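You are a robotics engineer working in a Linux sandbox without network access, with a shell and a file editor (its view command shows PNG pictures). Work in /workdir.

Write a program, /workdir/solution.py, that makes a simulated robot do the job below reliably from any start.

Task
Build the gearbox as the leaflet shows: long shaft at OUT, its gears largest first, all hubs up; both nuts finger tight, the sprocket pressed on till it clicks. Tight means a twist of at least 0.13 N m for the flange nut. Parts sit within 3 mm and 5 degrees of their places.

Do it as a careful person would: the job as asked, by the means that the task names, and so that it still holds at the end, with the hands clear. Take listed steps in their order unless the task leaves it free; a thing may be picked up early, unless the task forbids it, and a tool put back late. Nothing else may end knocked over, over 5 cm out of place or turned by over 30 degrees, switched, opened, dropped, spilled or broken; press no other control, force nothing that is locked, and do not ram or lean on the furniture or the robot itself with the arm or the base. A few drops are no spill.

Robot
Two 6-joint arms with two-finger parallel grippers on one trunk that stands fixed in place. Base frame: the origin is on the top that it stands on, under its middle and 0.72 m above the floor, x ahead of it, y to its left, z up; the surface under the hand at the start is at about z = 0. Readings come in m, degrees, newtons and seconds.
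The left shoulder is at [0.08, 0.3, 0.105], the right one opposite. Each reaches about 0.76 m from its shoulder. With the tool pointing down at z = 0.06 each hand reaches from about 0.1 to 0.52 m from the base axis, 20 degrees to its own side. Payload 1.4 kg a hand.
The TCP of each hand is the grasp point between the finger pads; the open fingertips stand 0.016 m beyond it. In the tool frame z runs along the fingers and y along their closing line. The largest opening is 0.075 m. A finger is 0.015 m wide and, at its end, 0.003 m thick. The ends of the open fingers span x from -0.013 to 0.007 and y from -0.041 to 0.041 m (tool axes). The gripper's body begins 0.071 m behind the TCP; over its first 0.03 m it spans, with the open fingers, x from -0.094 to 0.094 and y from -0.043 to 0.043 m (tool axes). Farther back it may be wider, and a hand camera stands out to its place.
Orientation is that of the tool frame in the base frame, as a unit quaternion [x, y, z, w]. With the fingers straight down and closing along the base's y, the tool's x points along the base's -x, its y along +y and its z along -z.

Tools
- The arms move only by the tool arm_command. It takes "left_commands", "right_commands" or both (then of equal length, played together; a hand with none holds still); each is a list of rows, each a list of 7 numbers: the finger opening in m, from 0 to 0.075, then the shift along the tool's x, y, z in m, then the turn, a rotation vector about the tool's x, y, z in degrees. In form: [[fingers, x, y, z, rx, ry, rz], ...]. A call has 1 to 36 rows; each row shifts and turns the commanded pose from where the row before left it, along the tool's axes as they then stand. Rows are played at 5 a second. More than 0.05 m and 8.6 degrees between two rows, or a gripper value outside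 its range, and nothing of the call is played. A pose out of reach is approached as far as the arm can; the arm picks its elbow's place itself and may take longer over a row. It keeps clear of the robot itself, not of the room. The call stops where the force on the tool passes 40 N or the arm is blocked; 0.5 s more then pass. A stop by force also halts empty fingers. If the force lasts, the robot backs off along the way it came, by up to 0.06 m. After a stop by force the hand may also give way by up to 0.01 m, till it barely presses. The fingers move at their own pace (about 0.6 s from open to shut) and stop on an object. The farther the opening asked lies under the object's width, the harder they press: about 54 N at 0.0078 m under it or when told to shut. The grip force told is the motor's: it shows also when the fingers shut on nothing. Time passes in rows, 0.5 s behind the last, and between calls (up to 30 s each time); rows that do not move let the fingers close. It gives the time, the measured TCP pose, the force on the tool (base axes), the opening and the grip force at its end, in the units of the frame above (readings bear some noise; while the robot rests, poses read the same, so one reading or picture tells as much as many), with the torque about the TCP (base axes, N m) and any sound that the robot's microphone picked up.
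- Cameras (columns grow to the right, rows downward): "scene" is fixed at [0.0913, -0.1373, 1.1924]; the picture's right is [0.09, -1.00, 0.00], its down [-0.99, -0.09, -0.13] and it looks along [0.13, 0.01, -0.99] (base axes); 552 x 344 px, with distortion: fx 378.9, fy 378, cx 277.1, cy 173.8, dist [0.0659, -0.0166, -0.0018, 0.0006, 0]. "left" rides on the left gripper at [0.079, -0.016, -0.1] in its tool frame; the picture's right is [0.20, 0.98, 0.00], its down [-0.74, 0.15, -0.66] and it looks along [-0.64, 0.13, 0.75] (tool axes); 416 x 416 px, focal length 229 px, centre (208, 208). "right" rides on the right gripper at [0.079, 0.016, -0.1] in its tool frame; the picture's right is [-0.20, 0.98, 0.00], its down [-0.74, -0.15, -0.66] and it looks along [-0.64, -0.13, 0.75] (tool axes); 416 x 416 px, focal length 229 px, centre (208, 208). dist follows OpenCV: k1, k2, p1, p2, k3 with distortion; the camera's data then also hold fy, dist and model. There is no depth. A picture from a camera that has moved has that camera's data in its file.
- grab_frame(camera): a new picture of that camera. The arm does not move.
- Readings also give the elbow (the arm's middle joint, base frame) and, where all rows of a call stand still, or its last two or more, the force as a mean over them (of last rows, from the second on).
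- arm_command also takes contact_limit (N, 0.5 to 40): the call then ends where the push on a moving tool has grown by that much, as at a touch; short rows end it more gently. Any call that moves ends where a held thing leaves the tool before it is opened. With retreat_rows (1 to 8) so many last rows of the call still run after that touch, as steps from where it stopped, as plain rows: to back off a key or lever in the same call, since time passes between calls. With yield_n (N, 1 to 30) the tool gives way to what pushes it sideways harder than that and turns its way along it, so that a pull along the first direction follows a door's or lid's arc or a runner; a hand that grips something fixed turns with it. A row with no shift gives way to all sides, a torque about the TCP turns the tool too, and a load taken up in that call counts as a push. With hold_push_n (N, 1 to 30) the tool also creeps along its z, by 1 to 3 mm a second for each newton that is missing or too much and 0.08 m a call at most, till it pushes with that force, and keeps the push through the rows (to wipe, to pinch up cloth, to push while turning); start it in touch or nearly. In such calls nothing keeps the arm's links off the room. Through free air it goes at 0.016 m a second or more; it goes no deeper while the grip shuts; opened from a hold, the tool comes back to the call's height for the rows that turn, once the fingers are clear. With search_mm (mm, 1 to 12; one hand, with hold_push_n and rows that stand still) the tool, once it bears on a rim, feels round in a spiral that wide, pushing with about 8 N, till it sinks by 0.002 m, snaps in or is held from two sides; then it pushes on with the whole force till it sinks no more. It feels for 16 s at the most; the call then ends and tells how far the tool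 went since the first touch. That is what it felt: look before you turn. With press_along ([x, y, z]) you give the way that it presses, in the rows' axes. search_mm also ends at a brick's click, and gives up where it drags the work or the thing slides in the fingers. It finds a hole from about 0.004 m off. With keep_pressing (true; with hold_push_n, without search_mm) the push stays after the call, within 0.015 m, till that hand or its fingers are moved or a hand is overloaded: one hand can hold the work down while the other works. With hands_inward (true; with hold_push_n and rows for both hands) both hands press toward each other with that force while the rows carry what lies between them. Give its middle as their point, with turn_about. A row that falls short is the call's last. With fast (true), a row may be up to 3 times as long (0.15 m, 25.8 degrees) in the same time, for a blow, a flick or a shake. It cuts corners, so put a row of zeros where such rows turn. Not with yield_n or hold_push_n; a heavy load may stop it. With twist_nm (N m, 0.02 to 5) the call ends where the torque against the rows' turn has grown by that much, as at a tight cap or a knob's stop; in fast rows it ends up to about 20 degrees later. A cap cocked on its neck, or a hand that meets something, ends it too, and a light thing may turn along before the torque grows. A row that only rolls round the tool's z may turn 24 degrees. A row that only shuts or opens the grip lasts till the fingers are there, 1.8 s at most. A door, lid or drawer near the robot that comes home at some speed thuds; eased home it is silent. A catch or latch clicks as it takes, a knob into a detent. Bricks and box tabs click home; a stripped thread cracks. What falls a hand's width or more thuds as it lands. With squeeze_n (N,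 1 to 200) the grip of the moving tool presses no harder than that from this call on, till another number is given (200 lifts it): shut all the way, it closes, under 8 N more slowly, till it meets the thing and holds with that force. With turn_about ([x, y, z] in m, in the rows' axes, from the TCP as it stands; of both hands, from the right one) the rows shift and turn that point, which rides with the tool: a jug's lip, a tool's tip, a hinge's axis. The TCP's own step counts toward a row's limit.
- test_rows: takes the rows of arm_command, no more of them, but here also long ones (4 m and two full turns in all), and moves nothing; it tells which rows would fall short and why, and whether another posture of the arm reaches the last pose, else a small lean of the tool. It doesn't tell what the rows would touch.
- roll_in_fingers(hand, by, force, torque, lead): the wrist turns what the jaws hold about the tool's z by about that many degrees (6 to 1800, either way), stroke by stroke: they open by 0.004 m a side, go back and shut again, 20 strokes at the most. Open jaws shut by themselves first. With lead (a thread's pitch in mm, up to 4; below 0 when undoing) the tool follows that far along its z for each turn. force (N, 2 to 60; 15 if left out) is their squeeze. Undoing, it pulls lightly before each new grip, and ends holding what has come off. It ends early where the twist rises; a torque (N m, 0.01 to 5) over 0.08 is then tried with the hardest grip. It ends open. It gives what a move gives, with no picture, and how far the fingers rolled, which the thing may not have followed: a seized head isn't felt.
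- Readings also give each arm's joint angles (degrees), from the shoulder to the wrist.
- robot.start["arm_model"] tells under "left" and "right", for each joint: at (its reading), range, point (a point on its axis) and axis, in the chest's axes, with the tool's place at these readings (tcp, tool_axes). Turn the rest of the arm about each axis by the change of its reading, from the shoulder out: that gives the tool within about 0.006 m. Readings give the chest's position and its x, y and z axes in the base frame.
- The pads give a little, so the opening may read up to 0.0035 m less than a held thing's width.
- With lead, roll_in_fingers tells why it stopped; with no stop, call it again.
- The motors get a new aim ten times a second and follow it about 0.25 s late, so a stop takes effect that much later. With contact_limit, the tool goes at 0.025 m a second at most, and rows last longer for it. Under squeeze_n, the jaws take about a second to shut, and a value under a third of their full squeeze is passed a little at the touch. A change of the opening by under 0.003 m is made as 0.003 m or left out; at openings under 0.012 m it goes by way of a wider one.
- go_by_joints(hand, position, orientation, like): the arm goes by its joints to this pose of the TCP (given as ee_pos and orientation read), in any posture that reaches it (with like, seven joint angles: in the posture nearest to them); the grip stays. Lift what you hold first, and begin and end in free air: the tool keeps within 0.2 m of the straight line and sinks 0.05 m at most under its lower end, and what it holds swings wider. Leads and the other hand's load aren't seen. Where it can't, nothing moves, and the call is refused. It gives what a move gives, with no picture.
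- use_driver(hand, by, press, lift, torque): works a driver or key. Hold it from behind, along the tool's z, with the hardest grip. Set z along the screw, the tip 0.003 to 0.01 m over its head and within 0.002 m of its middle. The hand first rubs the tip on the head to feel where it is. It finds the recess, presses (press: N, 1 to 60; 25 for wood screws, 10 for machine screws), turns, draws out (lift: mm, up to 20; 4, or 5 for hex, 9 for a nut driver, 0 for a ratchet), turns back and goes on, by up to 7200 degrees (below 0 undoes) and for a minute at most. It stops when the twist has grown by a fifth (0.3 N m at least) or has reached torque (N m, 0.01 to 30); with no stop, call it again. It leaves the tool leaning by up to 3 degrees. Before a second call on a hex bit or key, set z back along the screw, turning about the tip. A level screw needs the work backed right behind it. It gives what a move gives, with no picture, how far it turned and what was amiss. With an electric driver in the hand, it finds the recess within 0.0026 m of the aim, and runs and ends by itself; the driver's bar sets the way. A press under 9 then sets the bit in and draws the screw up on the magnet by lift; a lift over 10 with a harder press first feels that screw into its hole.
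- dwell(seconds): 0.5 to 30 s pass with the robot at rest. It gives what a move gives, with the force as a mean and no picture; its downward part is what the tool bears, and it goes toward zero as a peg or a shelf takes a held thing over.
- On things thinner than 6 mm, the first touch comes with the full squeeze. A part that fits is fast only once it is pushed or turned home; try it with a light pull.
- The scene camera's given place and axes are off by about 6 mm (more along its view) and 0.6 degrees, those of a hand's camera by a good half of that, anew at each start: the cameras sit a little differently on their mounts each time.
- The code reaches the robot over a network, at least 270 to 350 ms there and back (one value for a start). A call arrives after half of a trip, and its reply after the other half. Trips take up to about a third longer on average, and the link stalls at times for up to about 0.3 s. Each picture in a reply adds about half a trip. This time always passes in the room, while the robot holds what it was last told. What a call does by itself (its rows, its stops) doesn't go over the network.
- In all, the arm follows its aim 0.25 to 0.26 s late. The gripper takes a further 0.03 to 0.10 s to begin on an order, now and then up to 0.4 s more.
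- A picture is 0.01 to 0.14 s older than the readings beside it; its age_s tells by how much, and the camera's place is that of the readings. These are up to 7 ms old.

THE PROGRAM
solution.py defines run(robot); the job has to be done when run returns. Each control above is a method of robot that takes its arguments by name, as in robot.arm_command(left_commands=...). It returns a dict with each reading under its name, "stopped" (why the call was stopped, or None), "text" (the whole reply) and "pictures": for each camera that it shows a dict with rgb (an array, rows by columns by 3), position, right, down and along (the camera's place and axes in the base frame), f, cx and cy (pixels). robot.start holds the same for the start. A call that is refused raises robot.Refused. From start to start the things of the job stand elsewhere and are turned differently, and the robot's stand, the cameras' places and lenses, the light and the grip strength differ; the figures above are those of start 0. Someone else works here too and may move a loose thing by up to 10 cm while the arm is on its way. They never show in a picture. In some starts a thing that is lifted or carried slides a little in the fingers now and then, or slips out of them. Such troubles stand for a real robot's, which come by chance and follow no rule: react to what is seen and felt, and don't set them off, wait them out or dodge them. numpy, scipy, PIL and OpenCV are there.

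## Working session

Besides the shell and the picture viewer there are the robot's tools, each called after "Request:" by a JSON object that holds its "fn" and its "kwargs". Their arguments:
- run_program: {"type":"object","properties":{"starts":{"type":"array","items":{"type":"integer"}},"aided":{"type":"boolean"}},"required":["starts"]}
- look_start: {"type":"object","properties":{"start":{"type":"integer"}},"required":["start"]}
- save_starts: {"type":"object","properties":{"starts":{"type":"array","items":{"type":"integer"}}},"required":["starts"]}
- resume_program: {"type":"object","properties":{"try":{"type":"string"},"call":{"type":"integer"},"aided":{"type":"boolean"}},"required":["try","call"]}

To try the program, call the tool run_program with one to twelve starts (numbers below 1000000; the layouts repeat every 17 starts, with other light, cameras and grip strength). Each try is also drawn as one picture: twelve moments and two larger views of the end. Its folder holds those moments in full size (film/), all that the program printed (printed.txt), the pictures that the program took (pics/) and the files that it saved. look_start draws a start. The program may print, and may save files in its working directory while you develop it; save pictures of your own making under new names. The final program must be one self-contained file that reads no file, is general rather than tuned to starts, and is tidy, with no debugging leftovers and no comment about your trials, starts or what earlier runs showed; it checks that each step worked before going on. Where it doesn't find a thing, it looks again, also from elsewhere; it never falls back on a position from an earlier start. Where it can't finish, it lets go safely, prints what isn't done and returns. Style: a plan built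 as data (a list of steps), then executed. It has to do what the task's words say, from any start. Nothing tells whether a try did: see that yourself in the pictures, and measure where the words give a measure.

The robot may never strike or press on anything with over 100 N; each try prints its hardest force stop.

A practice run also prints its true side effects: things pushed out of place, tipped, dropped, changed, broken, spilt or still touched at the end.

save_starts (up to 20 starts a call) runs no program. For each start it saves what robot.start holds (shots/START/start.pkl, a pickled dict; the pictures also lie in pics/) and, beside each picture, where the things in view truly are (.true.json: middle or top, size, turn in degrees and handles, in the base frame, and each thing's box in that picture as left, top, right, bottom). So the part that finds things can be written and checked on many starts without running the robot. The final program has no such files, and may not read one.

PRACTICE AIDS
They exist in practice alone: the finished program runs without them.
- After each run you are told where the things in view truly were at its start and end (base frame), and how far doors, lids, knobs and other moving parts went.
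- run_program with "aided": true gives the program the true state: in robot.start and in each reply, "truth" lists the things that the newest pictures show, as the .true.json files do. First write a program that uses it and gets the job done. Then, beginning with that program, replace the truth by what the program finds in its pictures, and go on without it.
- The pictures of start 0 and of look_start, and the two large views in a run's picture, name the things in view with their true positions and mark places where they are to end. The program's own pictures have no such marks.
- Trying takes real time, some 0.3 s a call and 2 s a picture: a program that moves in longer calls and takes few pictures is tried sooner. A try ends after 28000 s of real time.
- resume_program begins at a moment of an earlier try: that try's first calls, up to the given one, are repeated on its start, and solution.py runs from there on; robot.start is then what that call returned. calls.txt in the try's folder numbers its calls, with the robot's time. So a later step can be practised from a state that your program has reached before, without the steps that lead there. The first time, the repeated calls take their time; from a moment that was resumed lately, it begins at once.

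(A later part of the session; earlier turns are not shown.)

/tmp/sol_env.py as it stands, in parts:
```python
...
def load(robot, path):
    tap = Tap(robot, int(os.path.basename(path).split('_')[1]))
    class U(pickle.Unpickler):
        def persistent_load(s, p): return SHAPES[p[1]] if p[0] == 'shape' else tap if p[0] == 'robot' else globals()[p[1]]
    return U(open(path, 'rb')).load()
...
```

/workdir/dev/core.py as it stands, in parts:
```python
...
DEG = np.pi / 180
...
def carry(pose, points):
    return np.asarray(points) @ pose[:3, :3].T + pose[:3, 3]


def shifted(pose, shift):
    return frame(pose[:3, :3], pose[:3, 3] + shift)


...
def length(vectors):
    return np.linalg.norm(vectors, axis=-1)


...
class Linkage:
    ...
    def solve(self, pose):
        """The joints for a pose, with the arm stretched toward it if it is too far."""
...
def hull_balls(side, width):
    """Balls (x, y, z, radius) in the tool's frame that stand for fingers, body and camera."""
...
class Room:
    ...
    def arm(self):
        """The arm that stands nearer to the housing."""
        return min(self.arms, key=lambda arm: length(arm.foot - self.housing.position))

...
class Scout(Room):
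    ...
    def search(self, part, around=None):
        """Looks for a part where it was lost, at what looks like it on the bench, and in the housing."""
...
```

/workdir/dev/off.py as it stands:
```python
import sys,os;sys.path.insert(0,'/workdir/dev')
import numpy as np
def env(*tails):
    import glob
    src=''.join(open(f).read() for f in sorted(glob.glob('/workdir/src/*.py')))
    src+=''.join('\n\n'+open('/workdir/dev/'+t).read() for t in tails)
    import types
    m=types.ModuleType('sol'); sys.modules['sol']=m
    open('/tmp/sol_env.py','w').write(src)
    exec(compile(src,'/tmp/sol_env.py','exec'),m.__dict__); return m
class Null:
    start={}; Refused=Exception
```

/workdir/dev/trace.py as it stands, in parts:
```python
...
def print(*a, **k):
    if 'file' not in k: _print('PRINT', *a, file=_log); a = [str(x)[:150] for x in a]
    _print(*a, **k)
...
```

```bash
cd /workdir; cat src/h_handling.py src/h_rescue.py
```

```text
# ------------------------------------------------------------------ handling

@dataclass(frozen=True)
class Grip:
    """The fingertips' height over a part's foot, its width there, and the turn between its pairs of flats.

    sway scales how far pictures may change the held part's lean; on a small part they hardly show it.
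    """
    tip: float
    width: float
    period: float = 0.0
    sway: float = 1.0

    def doubt(self, sigmas):
        return sigmas * [self.sway, self.sway, 1, 1, 1, 1]

    def fits(self, width):
        return -4.5 * MM < width - self.width < 1.5 * MM


GRIPS = {"bearing": Grip(5.5 * MM, 35 * MM), "long shaft": Grip(60 * MM, 15 * MM), "short shaft": Grip(40 * MM, 15 * MM),
         "bridge": Grip(2 * MM, 38 * MM, np.pi), "nut": Grip(5.5 * MM, 15 * MM, 60 * DEG, 0.25), "sprocket": Grip(6.5 * MM, 27 * MM),
         **{name: Grip(12 * MM, 26 * MM) for name in TEETH}}
TILTS = np.r_[0:46:5, -6:-43:-6] * DEG
ALL_ROUND = np.arange(0, 360, 15) * DEG
WIDE_SPARE, SPARE, CLOSE_FIT, EMPTY = np.array([24, 16, 8, 6]) * MM
WAY_OUT, HIGHEST_DROP = (0.015, 0.035, 0.06), 0.035
ATTITUDES = list(itertools.product(np.arange(-24, 25, 12) * DEG, np.arange(-40, 69, 4) * DEG, np.array([0, 90, -90]) * DEG, (0, 3 * MM, 6 * MM)))
DIP, SLIDE_FORCE = 3 * MM, 2.0
FRESH_GRIP = np.array([0.7 * DEG, 1.5 * DEG, 0.7 * DEG, MM, 0.4 * MM, MM])


def grasp_pose(kind, foot, yaw, tilt):
    """The tool's pose on an upright part with its foot there."""
    axes = tool_axes(yaw, tilt)
    return frame(axes, foot + (GRIPS[kind].tip + TIP_BEYOND * np.cos(tilt) + TIP_HALF * abs(np.sin(tilt))) * Z - axes @ PINCH)


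def poke_pose(arm, point, attitude):
    """The tool's pose with the shut fingertips at a point; an attitude is a turn, tilt and roll, and how far they stop short."""
    yaw, tilt, roll, short = attitude
    outward = heading(point - arm.foot)
    axes = tool_axes(outward + yaw, tilt) @ turn(roll * Z)
    return frame(axes, point - short * level(outward) - axes @ FINGERTIP)


def shortfall(pose, hull):
    """How far the hand must be raised to stay just clear of the bench."""
    return max(MM - (carry(pose, hull[:, :3])[:, 2] - 1.25 * hull[:, 3]).min(), 0)


def backed(pose, distance):
    return shifted(pose, -distance * pose[:3, 2])


def tilt_cost(tilt):
    return 1.5 * tilt + 5 * max(tilt - 25 * DEG, 0) if tilt >= 0 else 0.5 - 3 * tilt


def yaw_of(tool):
    return heading(tool[:3, 1]) - np.pi / 2


def tilt_against(local):
    """The tool's tilt that has a thing upright, given the thing's pose in the tool's frame."""
    return np.arctan2(-local[0, 2], -local[2, 2])


@dataclass(frozen=True)
class Grasp:
    cost: float
    arm: Arm
    yaw: float
    tilt: float


@dataclass(frozen=True)
class Berth:
    """Where a part is taken or left: its foot, the straight way up from there, and the tool's possible headings."""
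    foot: np.ndarray
    rise: float
    yaws: np.ndarray
    spare: float = SPARE
    sunk: float = 0.0
    tilts: tuple = (-np.pi, np.pi)


class Handler(Scout):
    """Picks parts up, puts them down, and slides them within reach."""

    def __init__(self, robot):
        super().__init__(robot)
        self.failures = []

    def misgiving(self, arm, point, yaw):
        """A cost for coming at a point the way that has failed there."""
        return sum(3 * np.exp(-(wrap(yaw - way) / (30 * DEG)) ** 2) for who, where, way in self.failures
                   if who is arm and length(where - point) < 0.02)

    def berth_of(self, thing):
        period = GRIPS[thing.kind].period
        across = heading(thing.pose[:3, 0]) + np.pi / 2
        yaws = across + np.arange(0, 2 * np.pi - 0.01, period) if period else ALL_ROUND
        return Berth(thing.position, 0.025, yaws)

    def best_grasp(self, arm, thing, berth, tilt):
        """The best heading of the tool at a berth, or None."""
        if not berth.tilts[0] <= tilt <= berth.tilts[1]:
            return None
        hull, solids = hull_balls(arm.side, GRIPS[thing.kind].width + berth.spare), self.solids(thing)
        outward, best = heading(berth.foot - arm.linkage.base), None
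        for yaw in sorted(berth.yaws, key=lambda yaw: abs(wrap(yaw - outward))):
            pose = grasp_pose(thing.kind, berth.foot, yaw, tilt)
            cost = 0.6 * abs(wrap(yaw - outward)) + tilt_cost(tilt) + self.misgiving(arm, berth.foot, yaw)
            slack = min(arm.slack(pose), arm.slack(shifted(pose, berth.rise * Z)))
            if slack < 2 * DEG or best and cost > best.cost:
                continue
            column = self.column(arm, shifted(pose, berth.rise * Z), 0.16)
            if column is None:
                continue
            gap = self.clearance(arm, pose, hull, solids) + berth.sunk
            if gap > 0.002:
                gap = min(gap, *(self.clearance(arm, above, hull, solids) for above in column[::2]))
            cost += max(0.018 - gap, 0) ** 2 / 0.008 ** 2 + max(6 * DEG - slack, 0) / (4 * DEG)
            if gap > 0.002 and (not best or cost < best.cost):
                best = Grasp(cost, arm, yaw, tilt)
        return best

    def best_pair(self, arm, thing, source, target):
        """The cheapest grasp at one berth and its counterpart at the other, or None."""
        pairs = []
        for tilt in TILTS:
            leave = self.best_grasp(arm, thing, target, tilt)
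            take = leave and self.best_grasp(arm, thing, source, tilt)
            if take:
                pairs.append((take, leave))
        return min(pairs, key=lambda pair: pair[0].cost + pair[1].cost, default=None)

    def pick(self, thing, grasp):
        arm, grip = grasp.arm, GRIPS[thing.kind]
        offset = grasp.yaw - heading(thing.pose[:3, 0])

        def goal(height=0.0):
            yaw = heading(thing.pose[:3, 0]) + offset if grip.period else grasp.yaw
            return shifted(grasp_pose(thing.kind, thing.position, yaw, grasp.tilt), height * Z)

        self.park(self.other(arm))
        self.failures.append((arm, thing.position, grasp.yaw))
        arm.opening = grip.width + SPARE
        clear = thing.shape.tall - grip.tip
        self.travel(arm, arm.lifted(goal(), goal(clear + 0.055)[2, 3]))
        self.belief.loosen(thing.slot, ON_TABLE * [0, 0, 1, 1, 1, 0])
        self.confirm(arm, thing)
        arm.settle(arm.lifted(goal(), goal(clear + 0.008)[2, 3]), 1.5 * MM, 2)
        self.confirm(arm, thing, hidden=True)
        arm.settle(goal(), 1.2 * MM, 5)
        arm.set_opening(0)
        if not grip.fits(arm.width):  # too wide means that the tips met a flange, too narrow that they slid off the top
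            thing.local = shifted(thing.local, np.sign(arm.width - grip.width) * 3 * MM * Z)
            arm.set_opening(grip.width + SPARE)
            arm.settle(goal(), MM, 5)
        self.close_on(arm, thing)
        self.failures.pop()

    def confirm(self, arm, thing, hidden=False):
        """Makes sure that a part is still there, and notes where neighbours have got to."""
        believed, there = thing.position, self.look(arm, thing)[0]
        thing.known = there = hidden if there is None else there
        if not there or any(self.seen.get(part) is False and not part.parent for part in self.parts):
            self.discover(arm)
        if not thing.known:
            self.misplace(thing)
        if not thing.known or not there and length(thing.position - believed) > 8 * MM:
            raise Trouble(f"the {thing.kind} is not where it was")

    def shut_on(self, arm, thing, fits):
        if arm.opening:
            arm.set_opening(0)
        if not fits(arm.width):
            if thing.dropped:
                self.misplace(thing)
            raise Trouble(f"the fingers did not close on the {thing.kind} as they should")
        arm.held = thing

    def close_on(self, arm, thing):
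        """Grips an upright part, which centres it between the fingers and turns its flats to them."""
        grip = GRIPS[thing.kind]
        self.shut_on(arm, thing, grip.fits)
        yaw, own = yaw_of(arm.pose), heading(thing.pose[:3, 0])
        own -= wrap(own + np.pi / 2 - yaw, grip.period) if grip.period else 0
        pinch = carry(arm.pose, PINCH)
        foot = thing.position - level(yaw + np.pi / 2) * ((thing.position - pinch) @ level(yaw + np.pi / 2))
        thing.put(arm, inverse(arm.pose) @ upright(foot, own), grip.doubt(FRESH_GRIP))

    def holding(self, arm, foot, yaw):
        """The tool's pose that has the held part upright with its foot there."""
        pose = inverse(arm.held.local)
        return upright(foot, yaw - yaw_of(pose)) @ pose

    def pitched(self, arm, pitch):
        """The tool's pose that has the held part pitched about the closing line, just touching the bench at the origin."""
        pose, shape = frame(turn(pitch * Y)) @ self.holding(arm, 0 * Z, 0), arm.held.shape
        part = pose @ arm.held.local
        return shifted(pose, -shape.middle(part) * [1, 1, 0] - carry(part, shape.rims)[:, 2].min() * Z)

    def let_go(self, arm, parent, local, sigmas, opening=None):
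        thing, arm.held = arm.held, None
        arm.set_opening(opening or GRIPS[thing.kind].width + CLOSE_FIT)
        thing.put(parent, local, sigmas)

    def free_spots(self, thing, arms):
        """Places on the table that these arms reach and that leave the most room round the thing."""
        own, solids = np.array(thing.shape.solids) * MM, self.solids(thing)
        balls = np.c_[carry(upright(0.005 * Z, heading(thing.pose[:3, 0])), own[:, :3] * [1, 1, 0]), own[:, 2]]
        spots = []
        for spot in itertools.product(np.arange(0.14, 0.48, 0.02), np.arange(-0.5, 0.51, 0.02), [0.0]):
            reaches = [length((spot - arm.linkage.base)[:2]) for arm in arms]
            if min(reaches) > NEAREST and max(reaches) < 0.48 and self.leaflet_gaps(balls[:, :3] + spot).min() > 0.11:
                room = gaps(balls + [*spot, 0], solids)
                if room > 0.012:
                    spots.append((0.2 * max(max(reaches), 0.36) + max(0.24 - min(reaches), 0) - room + 0.02 * length(spot - thing.position), spot))
        roomy = [spot for _, spot in sorted(spots)]
        return spaced(roomy, 10) + spaced(sorted(roomy, key=lambda spot: length(spot - arms[-1].foot)), 6)

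    def fetch(self, thing, arm, target):
        """Gets the thing into this arm's hand, by way of the table if it can't take it as the target needs."""
        for _ in range(6):
            source = self.berth_of(thing)
            direct = self.best_pair(arm, thing, source, target)
            cost, detour = total(direct) - 2.0, None
            for giver in self.arms if cost > 1.0 and not (direct and thing.shape.slender) else ():
                if all(self.best_grasp(giver, thing, source, tilt) is None for tilt in TILTS):
                    continue
                for spot in self.free_spots(thing, [arm, giver]):
                    stage = Berth(spot, 0.025, source.yaws)
                    onward = self.best_pair(arm, thing, stage, target)
                    there = total(onward) < cost and self.best_pair(giver, thing, source, stage)
                    if there and total(onward) + total(there) / 2 < cost:
                        cost, detour = total(onward) + total(there) / 2, (spot, *there)
                        if total(onward) < 3.0:
                            break
            if detour:
                spot, take, leave = detour
                self.pick(thing, take)
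                self.put_down(take.arm, upright(spot, leave.yaw))
                take.arm.follow([shifted(take.arm.pose, 0.025 * Z)])
            elif direct:
                self.pick(thing, direct[0])
                return direct[1]
            elif thing.shape.slender or not self.slide(thing):
                break
        raise Trouble(f"found no way to take the {thing.kind}")

    def slide_ends(self, arm, thing):
        """Where straight and free slides could end, the best place to take the thing from first."""
        own, solids, yaws, ends = thing.solids(), self.solids(thing), self.berth_of(thing).yaws, []
        for angle in heading(arm.foot - thing.position) + np.arange(0, 360, 18) * DEG:
            for count in range(1, 11):
                shift = 0.02 * count * level(angle)
                balls, end = np.c_[own[:, :2] + shift[:2], np.full(len(own), 0.005), own[:, 2]], thing.position + shift
                if gaps(balls, solids) < 0.008 or (self.leaflet_gaps(balls[:, :3]) - balls[:, 3]).min() < 0.01:
                    break
                if count % 2 == 0:
                    grasps = (self.best_grasp(arm, thing, Berth(end, 0.025, yaws), tilt) for tilt in TILTS[2:10:2])
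                    cost = min((grasp.cost for grasp in grasps if grasp), default=10 + 40 * length(end - arm.foot))
                    ends.append((cost + 10 * length(shift), end))
        return [end for _, end in sorted(ends, key=lambda entry: entry[0])]

    def slide_attitude(self, arm, thing, end):
        """The most upright attitude of the shut fingers that leaves room all the way, or None."""
        hull, solids = hull_balls(arm.side, 0), self.solids(thing)
        points = np.linspace(thing.position, end, 2 + int(length(end - thing.position) / 0.02)) + (thing.shape.tall - DIP) * Z
        for attitude in sorted(ATTITUDES, key=lambda way: abs(way[1] - 15 * DEG) + abs(way[0]) + way[3] / MM * 5 * DEG + self.misgiving(arm, thing.position, way[2])):
            poses = [poke_pose(arm, point, attitude) for point in points]
            if all(arm.slack(pose) > 0.5 * DEG and self.clearance(arm, pose, hull, solids) > 0.005 for pose in poses):
                columns = [self.column(arm, pose, 0.16) for pose in (poses[0], poses[-1])]
                if all(columns) and all(self.clearance(arm, pose, hull, solids) > 0.005 for column in columns for pose in column):
                    return attitude
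        return None

    def slide(self, thing):
        """Draws a part that can't be gripped nearer, with the fingertips in its bore; tells whether there was a way."""
        arm = min(self.arms, key=lambda arm: length(arm.foot - thing.position))
        ways = ((end, self.slide_attitude(arm, thing, end)) for end in self.slide_ends(arm, thing)[:25])
        end, attitude = next((way for way in ways if way[1]), (None, None))
        if not attitude:
            return False

        def over(foot, height):
            pose = poke_pose(arm, foot + (thing.shape.tall - DIP) * Z, attitude)
            return arm.lifted(pose, pose[2, 3] + height) if height else pose

        self.park(self.other(arm))
        self.failures.append((arm, thing.position, attitude[2]))
        arm.opening = 0.0
        self.travel(arm, over(thing.position, 0.06))
        self.belief.loosen(thing.slot, ON_TABLE * [0, 0, 1, 1, 1, 0])
        for height in (0.025, 0.012):
            self.confirm(arm, thing, hidden=height < 0.02)
            arm.settle(over(thing.position, height), 2 * MM, 3)
        self.confirm(arm, thing, hidden=True)
        track = np.linspace(thing.position, end, 2 + int(length(end - thing.position) / 0.006))
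        poses = [arm.linkage.pushing(over(foot, 0), -SLIDE_FORCE * Z) for foot in track]
        arm.follow([over(track[0], 0), poses[0]], 4 * MM, 2)
        arm.follow(poses + [over(end, 0), over(end, 0.015), over(end, 0.06)], 0.01)
        thing.put(None, upright(end, heading(thing.pose[:3, 0])), sigmas_of(0.3, 5, 8, 0.3))
        self.confirm(arm, thing)
        return True

    def put_down(self, arm, place, pitch=0.0, spare=SPARE):
        """Sets the held part on the bench; one that is not upright there has to be found again."""
        thing = arm.held

        def goal(height):
            return shifted(place @ self.pitched(arm, pitch), height * Z)

        self.travel(arm, arm.lifted(goal(0), goal(0.02)[2, 3]))
        for _ in range(1 + thing.shape.slender):
            self.look(arm, thing)
            arm.settle(goal(0.008), MM, 2)
        arm.follow([goal(height) for height in (0.003, 0, -0.002, -0.003)])
        rest = upright(thing.shape.middle(thing.pose) * [1, 1, 0], heading(thing.pose[:3, 0]))
        self.let_go(arm, None, rest, sigmas_of(0.3, 30 if thing.fallen else 3, 4, 0.3), arm.width + spare)
        thing.fallen, thing.known = False, abs(pitch) < 10 * DEG

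    def room_behind(self, arm, pose, hull, solids):
        """The least clearance at a pose and on the way out from it, first along the fingers and then up."""
        poses = [pose] + [backed(pose, distance) for distance in WAY_OUT]
        column = min(map(arm.slack, poses)) > 2.5 * DEG and self.column(arm, poses[-1], 0.17)
        return min(self.clearance(arm, pose, hull, solids) for pose in poses + column[2::2]) if column else -np.inf

    def landings(self, arm, hull):
        """Places to let go of the held part at, with its pitch and the tool's pose there; the most upright come first.

        A shaft must stand or lie, while other parts topple onto their foot. A part that stays down points its foot outward.
        """
        thing, shaft, options = arm.held, arm.held.shape.slender, []
        spots = self.free_spots(thing, [self.arm, arm]) + (self.free_spots(thing, [arm]) if arm is not self.arm else [])
        for pitch in np.arange(-180, 181, 90 if shaft else 4) * DEG:
            pose = self.pitched(arm, pitch)
            drop = shortfall(pose, hull)
            if pose[2, 2] < -0.2 and drop <= (0 if shaft and not pitch else HIGHEST_DROP):
                for (rank, spot), yaw in itertools.product(enumerate(spots), ALL_ROUND):
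                    aside = wrap(yaw - heading(spot - arm.foot))
                    cost = abs(pitch) + 7 * drop + 0.01 * rank + 0.02 * abs(aside) + 0.15 * np.sin(pitch) * np.cos(aside)
                    place = upright(spot + drop * Z, yaw)
                    options.append((cost, place, pitch, place @ pose))
        return [option[1:] for option in sorted(options, key=lambda option: option[0])]

    def set_aside(self, arm):
        """Puts what the hand holds, if anything, on a free spot of the bench, as nearly upright as the arm can turn it."""
        thing = arm.held
        if not thing:
            return
        hull, solids = hull_balls(arm.side, min(arm.width + WIDE_SPARE, OPEN)), self.solids(thing)
        body = np.c_[carry(thing.local, thing.shape.rims), np.full(len(thing.shape.rims), 0.011)]
        for place, pitch, pose in self.landings(arm, hull):
            if (arm.slack(pose) > 4 * DEG and self.column(arm, pose, 0.17)
                    and self.room_behind(arm, pose, np.vstack([hull, body]), solids) > 4 * MM):
                self.put_down(arm, place, pitch, WIDE_SPARE)
                return arm.follow([backed(arm.pose, distance) for distance in WAY_OUT], 0.015)
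        raise Trouble(f"found no place to put the {thing.kind} down")


def spaced(spots, count):
    """The first few spots that lie well apart."""
    chosen = []
    for spot in map(np.array, spots):
        if len(chosen) < count and all(length(spot - other) > 0.035 for other in chosen):
            chosen.append(spot)
    return chosen


def total(pair):
    return pair[0].cost + pair[1].cost if pair else np.inf


# -------------------------------------------------------------- fallen parts


def holds_on(thing):
    """The tool's poses in a part's own frame, each with a cost and the part's width there.

    A hub is taken where it is in reach, else the body; a shaft is stood up most easily by its upper end.
    """
    shape = thing.shape
    (_, _, radius, foot, top), hub = shape.solids[0], shape.solids[-1]
    stations = [(max((foot + top) / 2, 3), 0)] + [(top - 30, -12 * DEG)] * shape.slender
    for spin, tilt in itertools.product(ALL_ROUND, np.arange(-180, 180, 4) * DEG):
        if hub[2] < radius and -50 * DEG < tilt < 95 * DEG:
            yield abs(tilt), grasp_pose(thing.kind, 0 * Z, spin, tilt), GRIPS[thing.kind].width
        else:
            axes = tool_axes(spin, tilt)
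            yield from ((abs(tilt) + cost, frame(axes, height * MM * Z - axes @ PINCH), 2 * radius * MM) for height, cost in stations)


def squeeze_cost(gap):
    return 60 * max(4 * MM - gap, 0) + 250 * max(-gap, 0) if gap > -4 * MM else np.inf


class Rescuer(Handler):
    """Picks up a part that lies any way up."""

    def fallen_grasp(self, thing):
        """The arm, hold and opening that point the fingers most nearly toward the part's foot; in a tight spot they may brush past."""
        solids = np.vstack([self.solids(thing), np.c_[carry(self.housing.pose, SEATS_AND_RIBS[:, :3] * [1, 1, 0])[:, :2], SEATS_AND_RIBS[:, 2:]]])
        options, best, least = [], None, np.inf
        for cost, hold, width in holds_on(thing):
            pose = thing.pose @ hold
            options += [(cost + abs(pose[2, 1]) + self.misgiving(arm, thing.position, yaw_of(pose)) / 6 + 0.05 * (arm is not self.arm),
                         arm, pose, width) for arm in self.arms if pose[2, 2] < -0.55 and abs(pose[2, 1]) < 0.55]
        for cost, arm, pose, width in sorted(options, key=lambda option: option[0]):
            for spare, lift in itertools.product((WIDE_SPARE, CLOSE_FIT, 5 * MM), (0, 2.5 * MM)) if cost < least and arm.slack(pose) > 0 else ():
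                opening = min(width + spare, OPEN)
                hull = hull_balls(arm.side, opening)
                rise = max(shortfall(pose, hull), lift)
                raised, price = shifted(pose, rise * Z), cost + 50 * rise + 20 * (WIDE_SPARE - spare)
                if rise < 3.5 * MM and price + squeeze_cost(self.clearance(arm, raised, hull, solids)) < least:
                    price += squeeze_cost(self.room_behind(arm, raised, hull, solids))
                    if price < least:
                        best, least = (arm, inverse(thing.pose) @ raised, opening), price
        return best

    def pick_fallen(self, thing):
        """Takes the part; gives the arm that holds it."""
        grasp = self.fallen_grasp(thing)
        if not grasp:
            self.misplace(thing)
            raise Trouble(f"found no way to take the fallen {thing.kind}")
        arm, hold, opening = grasp
        axes, hull = (thing.pose @ hold)[:3, :3], hull_balls(arm.side, opening)

        def goal(distance=0.0):
            pose = frame(axes, carry(thing.pose @ hold, PINCH) - axes @ PINCH)
            return backed(shifted(pose, shortfall(pose, hull) * Z), distance)

        self.park(self.other(arm))
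        self.failures.append((arm, thing.position, yaw_of(goal())))
        arm.opening = opening
        self.travel(arm, goal(WAY_OUT[-1]))
        self.confirm(arm, thing, hidden=True)
        arm.settle(goal(0.03), 1.5 * MM, 2)
        self.confirm(arm, thing, hidden=True)
        arm.settle(goal(), 1.2 * MM, 5)
        self.shut_on(arm, thing, lambda width: width > EMPTY)
        self.failures.pop()
        seen = inverse(arm.pose) @ thing.pose
        axes = tool_axes(0, tilt_against(seen)).T
        thing.put(arm, frame(axes, thing.shape.middle(seen) * [1, 0, 1] - axes[:, 2] * thing.shape.tall / 2), sigmas_of(3, 3, 1.5, 1.5))
        return arm
```

```bash
cd /workdir; cat dev/x17.py; cat dev/common.py; cat dev/st.py; cat dev/fk.sh; cat dev/x14.py
```

```text
import re
def run(robot):
    job=load(robot,'/workdir/runs/025_start46/state_142_4.pkl'); rng=np.random.default_rng(1); D=[]; arm=job.arms[0]; L=arm.linkage; n=0
    ok=lambda p: L.slack(L.solve(p))>1*DEG and carry(p,hull_balls('left',.04)[:,:3])[:,2].min()>-.01
    while n<900:
        own=rng.random()<.5; c=np.array([.06,.3,0]) if own else np.array([0,0,0.]); ang=rng.uniform(-110,110)*DEG if own else rng.uniform(-20,75)*DEG
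        z=rng.choice([.02,.03,.05,.1,.15,.2]); p0=c+.34*level(ang)+z*Z; p1=c+.07*level(ang)+z*Z
        ax=tool_axes(heading((p0+2*p1)/3-arm.foot)+rng.choice([rng.uniform(-110,110),rng.uniform(-30,30)])*DEG,rng.uniform(-50,60)*DEG)
        if rng.random()<.2: ax=ax@turn(rng.uniform(-100,100)*DEG*Z)
        pts=[frame(ax,q) for q in np.linspace(p0,p1,28)]; good=[ok(p) for p in pts]
        idx=[i for i in range(28) if good[i]]
        if len(idx)<12 or idx[-1]<18 or not all(good[idx[0]:idx[-1]]): continue
        a,b=pts[idx[0]],pts[idx[-1]]; w=float(rng.choice([0,.03,.045,.075])); rows=[];cur=arm.told
        up=arm.lifted(a,.2)
        if up is None: continue
        for p in [*job.sweep(arm,cur,up)[::3],up,a,b]:
            ch=inverse(cur)@p; rows.append([w,*ch[:3,3].tolist(),*(turn_vector(ch[:3,:3])/DEG).tolist()]); cur=p
        n+=1
        try: t=robot.test_rows(left_commands=rows)['text']
        except robot.Refused as e: t='REF '+str(e)
        D.append((own,a,b,w,len(rows),t))
    pickle.dump((D,[x.told for x in job.arms]),open('guard.pkl','wb'))
# ---------------- dev helpers
import pickle, os, sys, time
np.set_printoptions(precision=2, suppress=True, linewidth=170)
KIND = {'ball bearing': 'bearing', 'short input shaft': 'short shaft', 'long output shaft': 'long shaft', 'bearing bridge': 'bridge', 'flange nut': 'nut', 'drive sprocket': 'sprocket'}
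def kind_of(n): return KIND.get(n, n.replace('-hubbed', ''))
class Tap:
    """counts calls and logs replies"""
    def __init__(s, robot, n=0):
        s.r = robot; s.start = robot.start; s.Refused = robot.Refused; s.n = n; s.truth = robot.start.get('truth'); s.f = open('replies.txt', 'a')
    def __getattr__(s, k):
        if k.startswith('__'): raise AttributeError(k)
        def call(**a):
            rep = getattr(s.r, k)(**a); s.n += 1
            if 'truth' in rep: s.truth = rep['truth']
            opts = {x: (y if 'commands' not in x else len(y)) for x, y in a.items()}
            s.f.write(f"{s.n} {k} {opts} " + str({x: y for x, y in rep.items() if x not in ('text', 'pictures', 'truth', 'chest position', 'chest axes') and 'elbow' not in x and (x.split('_')[0] not in SIDES or any(x.split('_')[0] in str(z) for z in (*a, *[v for v in a.values() if isinstance(v, str)])))}) + '\n'); s.f.flush()
            return rep
        return call
    def __getstate__(s): return {'n': s.n}
    def __setstate__(s, d): s.__dict__.update(d)
def by_truth(room, truth):
    T = {}
    for t in truth: T.setdefault(kind_of(t['name']), []).append(t)
    a, b = (np.array(T[k][0]['centre']) * [1, 1, 0] for k in ('long shaft', 'short shaft'))
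    yaw = round((heading(b - a) / DEG - 90) / 45) * 45 * DEG
    room.rack.put(None, upright((a + b) / 2, yaw), sigmas_of(.05, 1, 2, .2))
    h = (a + b) / 2 - turn(yaw * Z) @ [.115, .2, 0]
    room.housing.put(None, upright(h, yaw), sigmas_of(.02, .5, 2, .1))
    room.leaflet.put(None, upright(h + .185 * level(yaw), yaw), sigmas_of(.1, 5, 30, 1))
    for th in room.things[3:]:
        t = T[th.kind].pop()
        th.put(None, upright([*t['centre'][:2], t['foot_top_z'][0]], (t['yaw'] - (90 if th.kind == 'bridge' else 0)) * DEG), sigmas_of(.3, 30 if th.kind in ('nut', 'sprocket') else 2 if th.kind == 'bridge' else 0, 2, .3))
SHOTS = []
_pic, _sight = Room.picture, Room.sight
def pic2(s, arm):
    v = _pic(s, arm); SHOTS.append(dict(n=s.robot.n, side=arm.side, seen=[])); return v
def sight2(s, arm, view, thing, *a):
    r = _sight(s, arm, view, thing, *a)
    SHOTS[-1]['seen'].append((s.things.index(thing), r))
    SHOTS[-1].update(cam=arm.camera.pose, tool=arm.pose, told=arm.told, width=arm.width, errors=arm.errors.copy(), held=arm.held and s.things.index(arm.held),
                     poses=[t.pose if t.known else None for t in s.things], truth=s.robot.truth)
    return r
Room.picture, Room.sight = pic2, sight2
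def save(job, tag):
    class P(pickle.Pickler):
        def persistent_id(s, o):
            if isinstance(o, Shape): return ('shape', next(k for k, v in SHAPES.items() if v is o))
            if isinstance(o, Tap): return ('robot', '')
            if isinstance(o, type) and o.__name__ in globals() and globals()[o.__name__] is o and o.__module__ == Room.__module__: return ('class', o.__name__)
    P(open(f'state_{job.robot.n}_{tag}.pkl', 'wb')).dump(job)
    pickle.dump(SHOTS, open('shots.pkl', 'wb'))
def load(robot, path):
    tap = Tap(robot, int(os.path.basename(path).split('_')[1]))
    class U(pickle.Unpickler):
        def persistent_load(s, p): return SHAPES[p[1]] if p[0] == 'shape' else tap if p[0] == 'robot' else globals()[p[1]]
    return U(open(path, 'rb')).load()
def mm(v): return (np.asarray(v) * 1e3).round(1)
def tw(t): return np.r_[t[:3] / DEG, t[3:] / MM].round(1)
"""loads a state of a run offline and puts poses of a picture in"""
from sh import *
import u
M=env('common.py'); globals().update({k:v for k,v in vars(M).items() if not k.startswith('__')})
def state(run,shot=None):
    S=shots(run); n=S[shot-1]['n'] if shot else 1e9
    fs=[f for f in glob.glob(f'/workdir/runs/{run}/state_*') if int(os.path.basename(f).split('_')[1])<=n]
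    job=load(Null(),max(fs,key=lambda f:int(os.path.basename(f).split('_')[1])))
    if shot:
        s=S[shot-1]
        for t,p in zip(job.things,s['poses']):
            t.known=p is not None
            if t.known: t.parent,t.local=None,p
    return job
#!/bin/bash
cd /workdir/dev; export OMP_NUM_THREADS=1 OPENBLAS_NUM_THREADS=1; (timeout 550 python fake.py "range(0,17,2)" $1 > /tmp/f0.txt 2>&1 & timeout 550 python fake.py "range(1,17,2)" $1 > /tmp/f1.txt 2>&1; wait); cat /tmp/f0.txt /tmp/f1.txt
# ---- injected drops during the real plan
RNG = None; DONE = set(); STOP_AFTER = 16
_take = Builder.take
def modes(job):
    global RNG, MODES
    if RNG is None:
        RNG = np.random.default_rng(int(job.robot.start['left_ee_pos'][0] * 1e5))
        MODES = {k: 'in' for k in RNG.choice([0, 1, 4, 5, 6, 7, 8, 9, 10, 11, 13, 14, 15], 6, replace=False)}
        MODES[2] = RNG.choice(['plain', 'plain', 'in']); MODES[3] = RNG.choice(['plain', 'plain', 'in'])
    return MODES
def take2(job, part, berth):
    _take(job, part, berth); k = len(job.fitted); mode = modes(job).get(k); arm = job.arm; rng = RNG
    if not mode or k in DONE: return
    DONE.add(k); spot = part.position * [1, 1, 0]; goal = None
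    if mode == 'plain': goal = arm.lifted(arm.pose, arm.pose[2, 3] + .07); goal = twisted(goal, np.r_[rng.normal(0, 4, 2) * DEG, 0, rng.normal(0, .006, 2), 0])
    elif mode == 'in':
        spot = job.place(rng.uniform(-70, 70), 0) + rng.uniform(-.06, .02) * level(job.ahead); goal = arm.lifted(frame(tool_axes(job.ahead, .2), spot), .17 + .04 * ('shaft' in part.kind))
    else:
        want = job.grasp.tilt - (rng.uniform(85, 95) if mode == 'edge' else rng.uniform(115, 130)) * DEG
        for s, h, dy in itertools.product([spot] + job.free_spots(part, [arm]), (.035, .05, .07, .09, .11), (90, -90, 70, -70)):
            p = frame(tool_axes(heading(s - arm.foot) + dy * DEG, want), s + h * Z)
            if arm.slack(p) > 3 * DEG and job.clearance(arm, p, job.hull(arm), job.solids(part)) > .006 and job.column(arm, p, .19): goal, spot = p, s; break
    if goal is None: goal = arm.lifted(arm.pose, .1)
    if mode == 'plain': arm.follow(job.column(arm, arm.pose, goal[2, 3])[1:] + [goal])
    else: job.travel(arm, goal)
    arm.set_opening(OPEN); arm.play(arm.still(4)); arm.follow([arm.lifted(arm.pose, max(arm.pose[2, 3], .17))]); arm.set_opening(0); job.robot.grab_frame(camera='scene')
    log('DROP', part.kind, mode, mm(spot), tr(job, part))
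    raise Trouble('injected drop')
Builder.take = take2
```

```bash
cd /workdir; cat src/a_geometry.py; cat dev/sh.py | head -40; cd dev; python - <<'E'
import pickle,collections,re
D,T=pickle.load(open('../runs/030_start46/guard.pkl','rb'))
c=collections.Counter(re.sub(r'[-\d.]+','N',d[5])[:200] for d in D)
for k,v in c.most_common(14): print(v,k)
for d in D[:4]: print(d[4],d[5])
E
```

```text
"""Builds the gearbox of the leaflet with a two-armed robot.

The arms' readings are degrees off, so every picture of a hand camera is matched
against outline models of the fingers, the housing and the parts. One Kalman
filter learns from these matches where the things are and how each arm errs, and
all moves are planned in the true frame that results. The job itself is the
list PLAN at the end of the file.
"""
import copy
import itertools
from dataclasses import dataclass, replace
from typing import Callable

import cv2
import numpy as np
from scipy.spatial.transform import Rotation

MM = 1e-3
DEG = np.pi / 180
SIDES = ("left", "right")
X, Y, Z = np.eye(3)
DOWN = np.diag([-1.0, 1.0, -1.0])


class Trouble(Exception):
    """A step did not work as it should."""


class Lost(Exception):
    """Trying again is of no use."""


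# ------------------------------------------------------------------ geometry

def turn(vector):
    """Rotation matrix of a rotation vector."""
    return cv2.Rodrigues(np.asarray(vector, float))[0]


def turn_vector(matrix):
    return Rotation.from_matrix(matrix).as_rotvec()


def frame(axes=np.eye(3), origin=(0, 0, 0)):
    pose = np.eye(4)
    pose[:3, :3], pose[:3, 3] = axes, origin
    return pose


def inverse(pose):
    return frame(pose[:3, :3].T, -pose[:3, :3].T @ pose[:3, 3])


def carry(pose, points):
    return np.asarray(points) @ pose[:3, :3].T + pose[:3, 3]


def shifted(pose, shift):
    return frame(pose[:3, :3], pose[:3, 3] + shift)


def twisted(pose, twist):
    """The pose turned about its own origin and shifted, both in its parent's axes."""
    return frame(turn(twist[:3]) @ pose[:3, :3], pose[:3, 3] + twist[3:])


def twist_between(first, second):
    return np.r_[turn_vector(second[:3, :3] @ first[:3, :3].T), second[:3, 3] - first[:3, 3]]


def between(first, second, count):
    """Evenly spaced poses after the first, up to the second."""
    twist = twist_between(first, second)
    return [twisted(first, twist * step / count) for step in range(1, count + 1)]


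def upright(position, yaw=0.0):
    return frame(turn(yaw * Z), position)


def tool_axes(yaw, tilt):
    """Fingers down, then tilted about their level closing line toward the heading yaw."""
    return turn(yaw * Z) @ turn(-tilt * Y) @ DOWN


def heading(vector):
    return np.arctan2(vector[1], vector[0])


def level(yaw):
    return np.array([np.cos(yaw), np.sin(yaw), 0.0])


def wrap(angle, period=2 * np.pi):
    return (angle + period / 2) % period - period / 2


def length(vectors):
    return np.linalg.norm(vectors, axis=-1)


def lean_of(pose):
    return np.arccos(np.clip(pose[2, 2], -1, 1))


def lever(offset):
    """Takes a twist about one point to the twist about the point that far from it."""
    matrix = np.eye(6)
    matrix[3:, :3] = np.cross(np.eye(3), offset).T
    return matrix


def both_parts(axes):
    return np.kron(np.eye(2), axes)


class Linkage:
    """Kinematics of one arm; its joints are swing, shoulder, elbow, pitch, lean and roll."""

    MOVING = [0, 1, 3, 4, 5, 6]
    AXES = np.array([Z, Y, Y, Y, X, Z])
    SQUARE = np.array([0, 0, 90, 90, 90, 0]) * DEG
    MARGINS = np.array([0, 0, 0, 0.3, 3, 3.5]) * DEG
    MASSES = np.array([1.4, 1.0, 0.4, 0.4, 0.9])
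    STIFFNESS = np.array([80, 80, 68, 17, 17, 17])

    def __init__(self, start, side):
        model = start["arm_model"][side]
        points, axes, at, ranges = (np.array(model[key], float)[self.MOVING] for key in ("point", "axis", "at", "range"))
        moved, spots, self.signs = frame(origin=start["chest position"]), [], np.ones(6)
        for joint in range(6):
            spots.append(carry(moved, points[joint]))
            self.signs[joint] = np.sign(moved[:3, :3] @ axes[joint] @ self.AXES[joint])
            spin = turn(axes[joint] / length(axes[joint]) * (self.SQUARE[joint] - at[joint] * DEG))
            moved = moved @ frame(spin, points[joint] - spin @ points[joint])
        base, shoulder, elbow, pitch, lean, roll = spots
        wrist = np.array([roll[0], base[1], lean[2]])
        self.base = np.array([base[0], base[1], shoulder[2]])
        chain = [self.base, shoulder, elbow, pitch, wrist, wrist, carry(moved, model["tcp"])]
        self.links = np.diff(chain, axis=0) * [1, 0, 1]
        self.limits = np.sort((ranges * DEG - self.SQUARE[:, None]) * self.signs[:, None]) + np.outer(self.MARGINS, [1, -1])
        self.straight = -np.arctan2(self.links[2, 0], self.links[2, 2])

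    def from_reading(self, degrees):
        return (np.array(degrees)[self.MOVING] * DEG - self.SQUARE) * self.signs

    def forward(self, joints):
        """The tool's pose, the joints' places followed by the TCP, and the joints' axes."""
        axes, spots, hinges = np.eye(3), [self.base], []
        for angle, axis, link in zip(joints, self.AXES, self.links):
            hinges.append(axes @ axis)
            axes = axes @ turn(angle * axis)
            spots.append(spots[-1] + axes @ link)
        return frame(axes @ DOWN, spots[-1]), np.array(spots), np.array(hinges)

    def solve(self, pose):
        """The joints for a pose, with the arm stretched toward it if it is too far."""
        axes = pose[:3, :3] @ DOWN
        wrist = pose[:3, 3] - axes @ self.links[5] - self.base
        swing = heading(wrist)
        rest = turn(-swing * Z) @ axes
        slope = np.arctan2(rest[0, 2], rest[2, 2])
        out, _, up = np.array([length(wrist[:2]), 0, wrist[2]]) - self.links[0] - turn(slope * Y) @ self.links[3]
        upper, fore, span = length(self.links[1]), length(self.links[2]), np.hypot(out, up)
        bend = np.arccos(np.clip((span ** 2 - upper ** 2 - fore ** 2) / (2 * upper * fore), -1, 1))
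        shoulder = np.arctan2(out, up) - np.arctan2(fore * np.sin(bend), upper + fore * np.cos(bend))
        elbow = bend + self.straight
        return np.array([swing, shoulder, elbow, slope - shoulder - elbow,
                         -np.arcsin(np.clip(rest[1, 2], -1, 1)), np.arctan2(rest[1, 0], rest[1, 1])])

    def slack(self, joints):
        """The least angle left to a joint's end or to the stretched arm."""
        ends = np.minimum(joints - self.limits[:, 0], self.limits[:, 1] - joints)
        return min(ends.min(), (joints[2] - self.straight - 8 * DEG) / 3)

    def pushing(self, pose, force):
        """Where to aim the soft joints so that the tool stays at a pose and pushes with that force."""
        joints = self.solve(pose)
        _, spots, hinges = self.forward(joints)
        return self.forward(joints + np.cross(hinges, spots[6] - spots[:6]) @ force / self.STIFFNESS)[0]

    def loads(self, spots, hinges):
        """The torque of the arm's own weight about each joint."""
        middles = np.array([(spots[1] + spots[2]) / 2, (spots[2] + spots[3]) / 2, spots[3], spots[4],
                            spots[5] - hinges[5] * 0.075 + 0.15 * (spots[6] - spots[5] + hinges[5] * 0.166)])
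        arms = np.cross(middles[None] - spots[:6, None], -9.81 * Z * self.MASSES[:, None])
        borne = np.arange(1, 6)[None] >= np.arange(6)[:, None]
        return np.einsum("jmk,jm,jk->j", arms, borne, hinges)
"""sh.py run:idx[:thing] ... -> mosaic of hand pictures with overlays"""
from off import *
import u,pickle,glob,cv2
os.chdir('/tmp'); globals().update({k:v for k,v in vars(env()).items() if not k.startswith('__')})
_c={}
def shots(run):
    if run not in _c:
        d='/workdir/runs/'+run
        S=pickle.load(open(d+'/shots.pkl','rb'))
        fs=sorted([f for f in glob.glob(d+'/pics/*.png') if 'scene' not in f and '/000_' not in f],key=lambda f:int(os.path.basename(f).split('_')[0]))
        assert len(fs)==len(S),(len(fs),len(S))
        for s,f in zip(S,fs): s['file']=f
        _c[run]=S
    return _c[run]
def viewof(s):
    p=u.loadpic(s['file']); v=View(p); v.pose=s['cam']; v.hide_gripper(s['tool'],s['width']); v.rgb=p['rgb']; return v
def solids_of(s,*but):
    out=[]
    for k,p in enumerate(s['poses']):
        if p is None or k in but: continue
        t=Thing(Belief(),KINDS[k]); t.local=p; out.append(t.solids())
    return np.vstack(out)
def draw(s,ks,half=60,scale=4,poses=None,lines=True):
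    v=viewof(s); poses=poses or s['poses']
    c=np.int32(v.project(carry(poses[ks[0]],[0,0,SHAPES[KINDS[ks[0]]].tall/2 if SHAPES[KINDS[ks[0]]].solids else 0]))) if half<208 else np.array([208,208])
    c=np.clip(c,half,416-half); o=c-half
    im=cv2.resize(v.rgb[o[1]:o[1]+2*half,o[0]:o[0]+2*half],None,fx=scale,fy=scale,interpolation=cv2.INTER_CUBIC)
    im=np.uint8(255*(im/255.)**.8)
    if lines:
      for k in ks:
        px=Outline(v,SHAPES[KINDS[k]].lying if lean_of(poses[k])>.35 else SHAPES[KINDS[k]],poses[k],solids_of(s,k)).lay(np.zeros(6))[0]
        for p in px: cv2.circle(im,tuple(np.int32((p-o)*scale)),1,(0,255,255) if k else (255,0,255),-1)
    return im
if __name__=='__main__':
    n,half,scale=int(sys.argv[1]),int(sys.argv[2]),float(sys.argv[3]); ims=[]
    for a in sys.argv[4:]:
        run,i,*k=a.split(':'); s=shots(run)[int(i)-1]
        ks=[int(x) for x in k if x!='n'] or [x for x,_ in s['seen'][1:2]]+[0]
        ims.append(draw(s,ks,half,scale,lines='n' not in k))
    u.mosaic(ims,n)
397 left hand would fall short: row N (row N: the arm would meet the robot's body; short by N m and N degrees; no clear posture reaches the last pose from here)
296 every row is in reach
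114 left hand would fall short: row N (row N: the arm would meet the robot's body; short by N m and N degrees; no clear posture reaches the last pose from here; it does with the tool turned by [N, N, N] d
42 left hand would fall short: row N, N (row N: the arm would meet the robot's body; short by N m and N degrees; no clear posture reaches the last pose from here)
14 left hand would fall short: row N, N, N (row N: the arm would meet the robot's body; short by N m and N degrees; no clear posture reaches the last pose from here)
11 left hand would fall short: row N, N, N, N (row N: the arm would meet the robot's body; short by N m and N degrees; no clear posture reaches the last pose from here)
10 left hand would fall short: row N (row N: the arm would meet the robot's body; short by N m and N degrees; another posture of the arm reaches the last pose)
6 left hand would fall short: row N, N (row N: the arm would meet the robot's body; short by N m and N degrees; no clear posture reaches the last pose from here; it does with the tool turned by [N, N, N
4 left hand would fall short: row N, N (row N: the arm would meet the robot's body; short by N m and N degrees; another posture of the arm reaches the last pose)
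3 left hand would fall short: row N, N, N, N (row N: the arm would meet the robot's body; short by N m and N degrees; another posture of the arm reaches the last pose)
2 left hand would fall short: row N, N, N (row N: the arm would meet the robot's body; short by N m and N degrees; another posture of the arm reaches the last pose)
1 left hand would fall short: row N, N, N (row N: the arm would meet the robot's body; short by N m and N degrees; no clear posture reaches the last pose from here; it does with the tool turned by [N, N
7 left hand would fall short: row 6, 7 (row 6: the arm would meet the robot's body; short by 0.119 m and 19.0 degrees; no clear posture reaches the last pose from here)
6 left hand would fall short: row 6 (row 6: the arm would meet the robot's body; short by 0.015 m and 0.0 degrees; no clear posture reaches the last pose from here; it does with the tool turned by [-25.0, 10.0, -13.0] degrees about the base axes)
7 left hand would fall short: row 7 (row 7: the arm would meet the robot's body; short by 0.053 m and 0.0 degrees; no clear posture reaches the last pose from here)
5 left hand would fall short: row 5 (row 5: the arm would meet the robot's body; short by 0.016 m and 0.0 degrees; no clear posture reaches the last pose from here)
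```

```bash
cd /workdir/dev; cat > gfit.py <<'E'
from st import *
import re
from scipy.optimize import least_squares
D,T=pickle.load(open('/workdir/runs/030_start46/guard.pkl','rb'))
job=load(Null(),'/workdir/runs/025_start46/state_142_4.pkl'); arm=job.arms[0]; L=arm.linkage
B=[];F=[]
for own,a,b,w,n,t in D:
    if 'every row' in t: F.append((own,b,w)); continue
    m=re.search(r'\(row (\d+): .*?short by ([\d.]+) m and ([\d.]+) deg',t)
    if int(m[1])!=n or float(m[3])>1: continue
    s=float(m[2]); d=a[:3,3]-b[:3,3]
    if s>length(d)-.005: continue
    B.append((own,shifted(b,d/length(d)*s),w,d/length(d)))
print(len(B),sum(b[0] for b in B),len(F))
pickle.dump((B,F),open('/workdir/dev/gB.pkl','wb'))
# distances of the physical hull to the base axis / mast
def ownd(p,w):
    h=hull_balls('left',w); c=carry(p,h[:,:3]); 
    return c,h[:,3]
for own in (True,False):
    R=[]
    for o,p,w,d in B:
        if o!=own: continue
        c,r=ownd(p,w); ctr=np.array([.06,.3]) if own else np.zeros(2)
        dist=length(c[:,:2]-ctr)-r; k=dist.argmin()
        J=L.solve(p)/DEG
        R.append((dist[k]*1e3,c[k,2]*1e3,*(hull_balls('left',w)[k,:3]*1e3),p[2,3]*1e3,*J))
    R=np.array(R); print(own,np.percentile(R[:,0],[0,5,25,50,75,95,100]))
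    print(R[np.argsort(R[:,1])][::8].round(0))
E
python gfit.py
```

```text
518 350 296
True [-10.33  14.23  43.56  55.19  65.26 102.46 284.09]
[[  36.    6.   85.  -17. -106.   20.   36.  -64.   82.  -61.  -42.  -36.]
 [  57.   17.   85.  -17. -106.   20.   42.  -49.   79.  -75.  -30.  -26.]
 [  95.   25.   85.  -17. -106.   30.  -59.  -38.   76.  -92.   -2.   -2.]
 [  56.   42.    7.   18.   15.   50.   -9.    3.   47.  -15.  -11.   15.]
 [ 106.   49.    7.   25.   15.   50.  106.   15.   31.  -11.    0.   31.]
 [  60.   59.   85.  -17. -106.   20.    1.  -50.   70.  -49.   21.   34.]
 [  62.   71.   85.  -17. -106.   50.   28.  -44.   66.  -64.    6.    7.]
 [  42.   82.    4.  -56.  -83.   20.  -25.  -32.   64.  -25.  -38. -101.]
 [  53.   88.   85.  -17. -106.   50.   65.  -53.   64.  -39.   21.   34.]
 [  63.   92.    4.   33.  -83.   20.  -65.  -41.   65.  -34.   25.   67.]
 [  60.   96.    4.   40.  -83.   20.  -59.  -38.   63.  -32.   20.   70.]
 [  65.   99.   85.  -17. -106.  100.   73.  -41.   56.  -45.  -46.  -42.]
 [  62.  101.    4.  -33.  -83.   30.   56.  -40.   62.  -27.  -28.  -81.]
 [  63.  103.   85.  -17. -106.   20.  -46.  -17.   52.  -49.    0.    0.]
 [  53.  107.   85.  -17. -106.   30.   50.  -35.   60.  -36.  -12.  -44.]
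 [  59.  108.   85.  -17. -106.   20.  -78.  -15.   51.  -46.   -3.  -15.]
 [  74.  111.    4.  -33.  -83.   50.  -45.  -31.   57.  -19.  -40. -101.]
 [  54.  113.  -45.  -40.  -83.   20.  -15.  -34.   61.  -22.  -18. -106.]
 [  60.  116.   85.  -17. -106.   50.   31.  -25.   51.  -48.   -3.   -8.]
 [  48.  120.   85.  -17. -106.   50.   -0.  -32.   54.  -39.  -11.  -33.]
 [  49.  125.   85.  -17. -106.   20.  -46.  -21.   56.  -35.   -0.  -34.]
 [  56.  127.   85.  -17. -106.   20.   31.   -9.   47.  -38.   -0.    0.]
 [  65.  130.   85.  -17. -106.   20.  127.   13.   47.  -32.  -42.  -11.]
 [  53.  132.    4.   56.  -83.   50.  -17.  -23.   53.  -21.   -6.   34.]
 [  49.  135.   85.  -17. -106.   30.   65.  -15.   49.  -35.    0.    7.]
 [  39.  137.   85.  -17. -106.  100.   55.  -48.   53.  -38.   10.   14.]
 [  45.  142.   85.  -17. -106.   50.   -6.  -22.   48.  -35.    1.    6.]
 [  58.  145.   85.  -17. -106.   20.  -84.   -5.   49.  -30.    7.  -27.]
 [  40.  148.   85.  -17. -106.  150.   20.  -54.   50.  -41.  -28.  -25.]
 [  97.  151.   85.  -17. -106.   20.  117.    2.   46.  -28.  -10.   25.]
 [  59.  153.   85.  -17. -106.   30.  -36.  -14.   53.  -25.   -3.   24.]
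 [  30.  156.   85.  -17. -106.  150.   34.  -55.   49.  -42.  -12.  -10.]
 [  30.  159.   85.  -17. -106.  100.   77.  -39.   47.  -34.    2.    4.]
 [  65.  162.   85.  -17. -106.   30.   87.    6.   41.  -22.    6.  -13.]
 [  50.  164.   85.  -17. -106.   30.   37.    4.   47.  -21.   -4.    6.]
 [  41.  168.  -44.    0. -160.   30.    6.  -63.   73.  -38.  -15.   60.]
 [  34.  170.    4.  -31.  -83.  100.   43.  -55.   50.  -16.  -12.  -47.]
 [  30.  175.    4.   40.  -83.  100.   71.  -48.   47.  -11.   17.   62.]
 [  41.  180.   -8.   31.  -83.  100.  -54.  -47.   48.   -8.    4.   67.]
 [   6.  185.   85.  -17. -106.  100.  -60.  -34.   43.  -21.   -3.  -15.]
 [  11.  197.   85.  -17. -106.  100.  -83.  -38.   45.  -13.    4.  -21.]
 [  13.  208.   60.   -8. -125.  100.   88.  -48.   47.  -13.    3.   12.]
 [   3.  221.   85.  -17. -106.  100.   89.  -21.   40.   -8.    3.  -12.]
 [  26.  231.   85.  -17. -106.  100.   24.  -10.   38.   -4.   -1.    1.]]
False [-25.12  -4.94   9.72  25.58  37.08 216.58 274.22]
[[  50.   39.   85.  -17. -106.   30.  -79.    3.   44.  -85.   31.   33.]
 [  10.   80.    4.  -56.  -83.   20.  -89.   -6.   52.  -85.   15.   18.]
 [  34.   87.    7.  -52.  -70.   20.  -78.   26.   15.  -21.  -11.   26.]
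 [  18.   91.  -33.  -56.  -83.   20.  -84.   19.   22.  -26.   -2.    7.]
 [   5.   99.  -21.  -56.  -83.   30.  -88.   18.   20.  -24.    3.   22.]
 [  36.  102.   -8.  -33.  -83.   20.  -87.   11.   26.  -54.   -3.  -10.]
 [  27.  103.   -8.  -40.  -83.   20.  -86.    5.   33.  -47.    4.   23.]
 [  63.  106.  -44.    0. -160.   30.  -90.   10.   50.  -53.   47.  -81.]
 [  12.  110.   85.  -17. -106.   30.  -79.   -8.   51.  -71.   18.   98.]
 [  34.  113.    4.  -31.  -83.   30.  -87.   22.   11.  -28.    0.   -3.]
 [  35.  118.  -44.    0. -160.   20.  -90.   29.   20.  -27.   33.  -40.]
 [  11.  123.  -82.  -56.  -83.   30.  -87.   -5.   41.  -43.   -1.  -10.]
 [   3.  129.   -8.  -56.  -83.   50.  -89.   25.    5.  -17.    1.   -3.]
 [ 195.  133.  -89.  -67.  -70.   20.  -33.  -58.   80.  -71.  -16.  -13.]
 [  34.  142.  -89.  -45.  -70.   30.  -93.  -25.   76. -109.   14.    8.]
 [  43.  148.   85.  -17. -106.   20.  -78.   24.   16.  -24.  -10.   30.]
 [ 198.  156.  -89.  -45.  -70.   50.  -37.  -34.   58.  -49.  -18.  -33.]
 [ 106.  166.  -82.  -31.  -83.   50.  -66.  -33.   66.  -78.  -15.  -14.]
 [  56.  186.  -44.    0. -160.  100.  -97.   -2.   41.  -26.   42.  -72.]
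 [ -17.  200.   85.  -17. -106.  100.  -79.   10.    9.  -24.    2.   58.]
 [   8.  230.  -82.    0.  -83.  150. -100.   -4.   13.   -7.    0.  -10.]]
```

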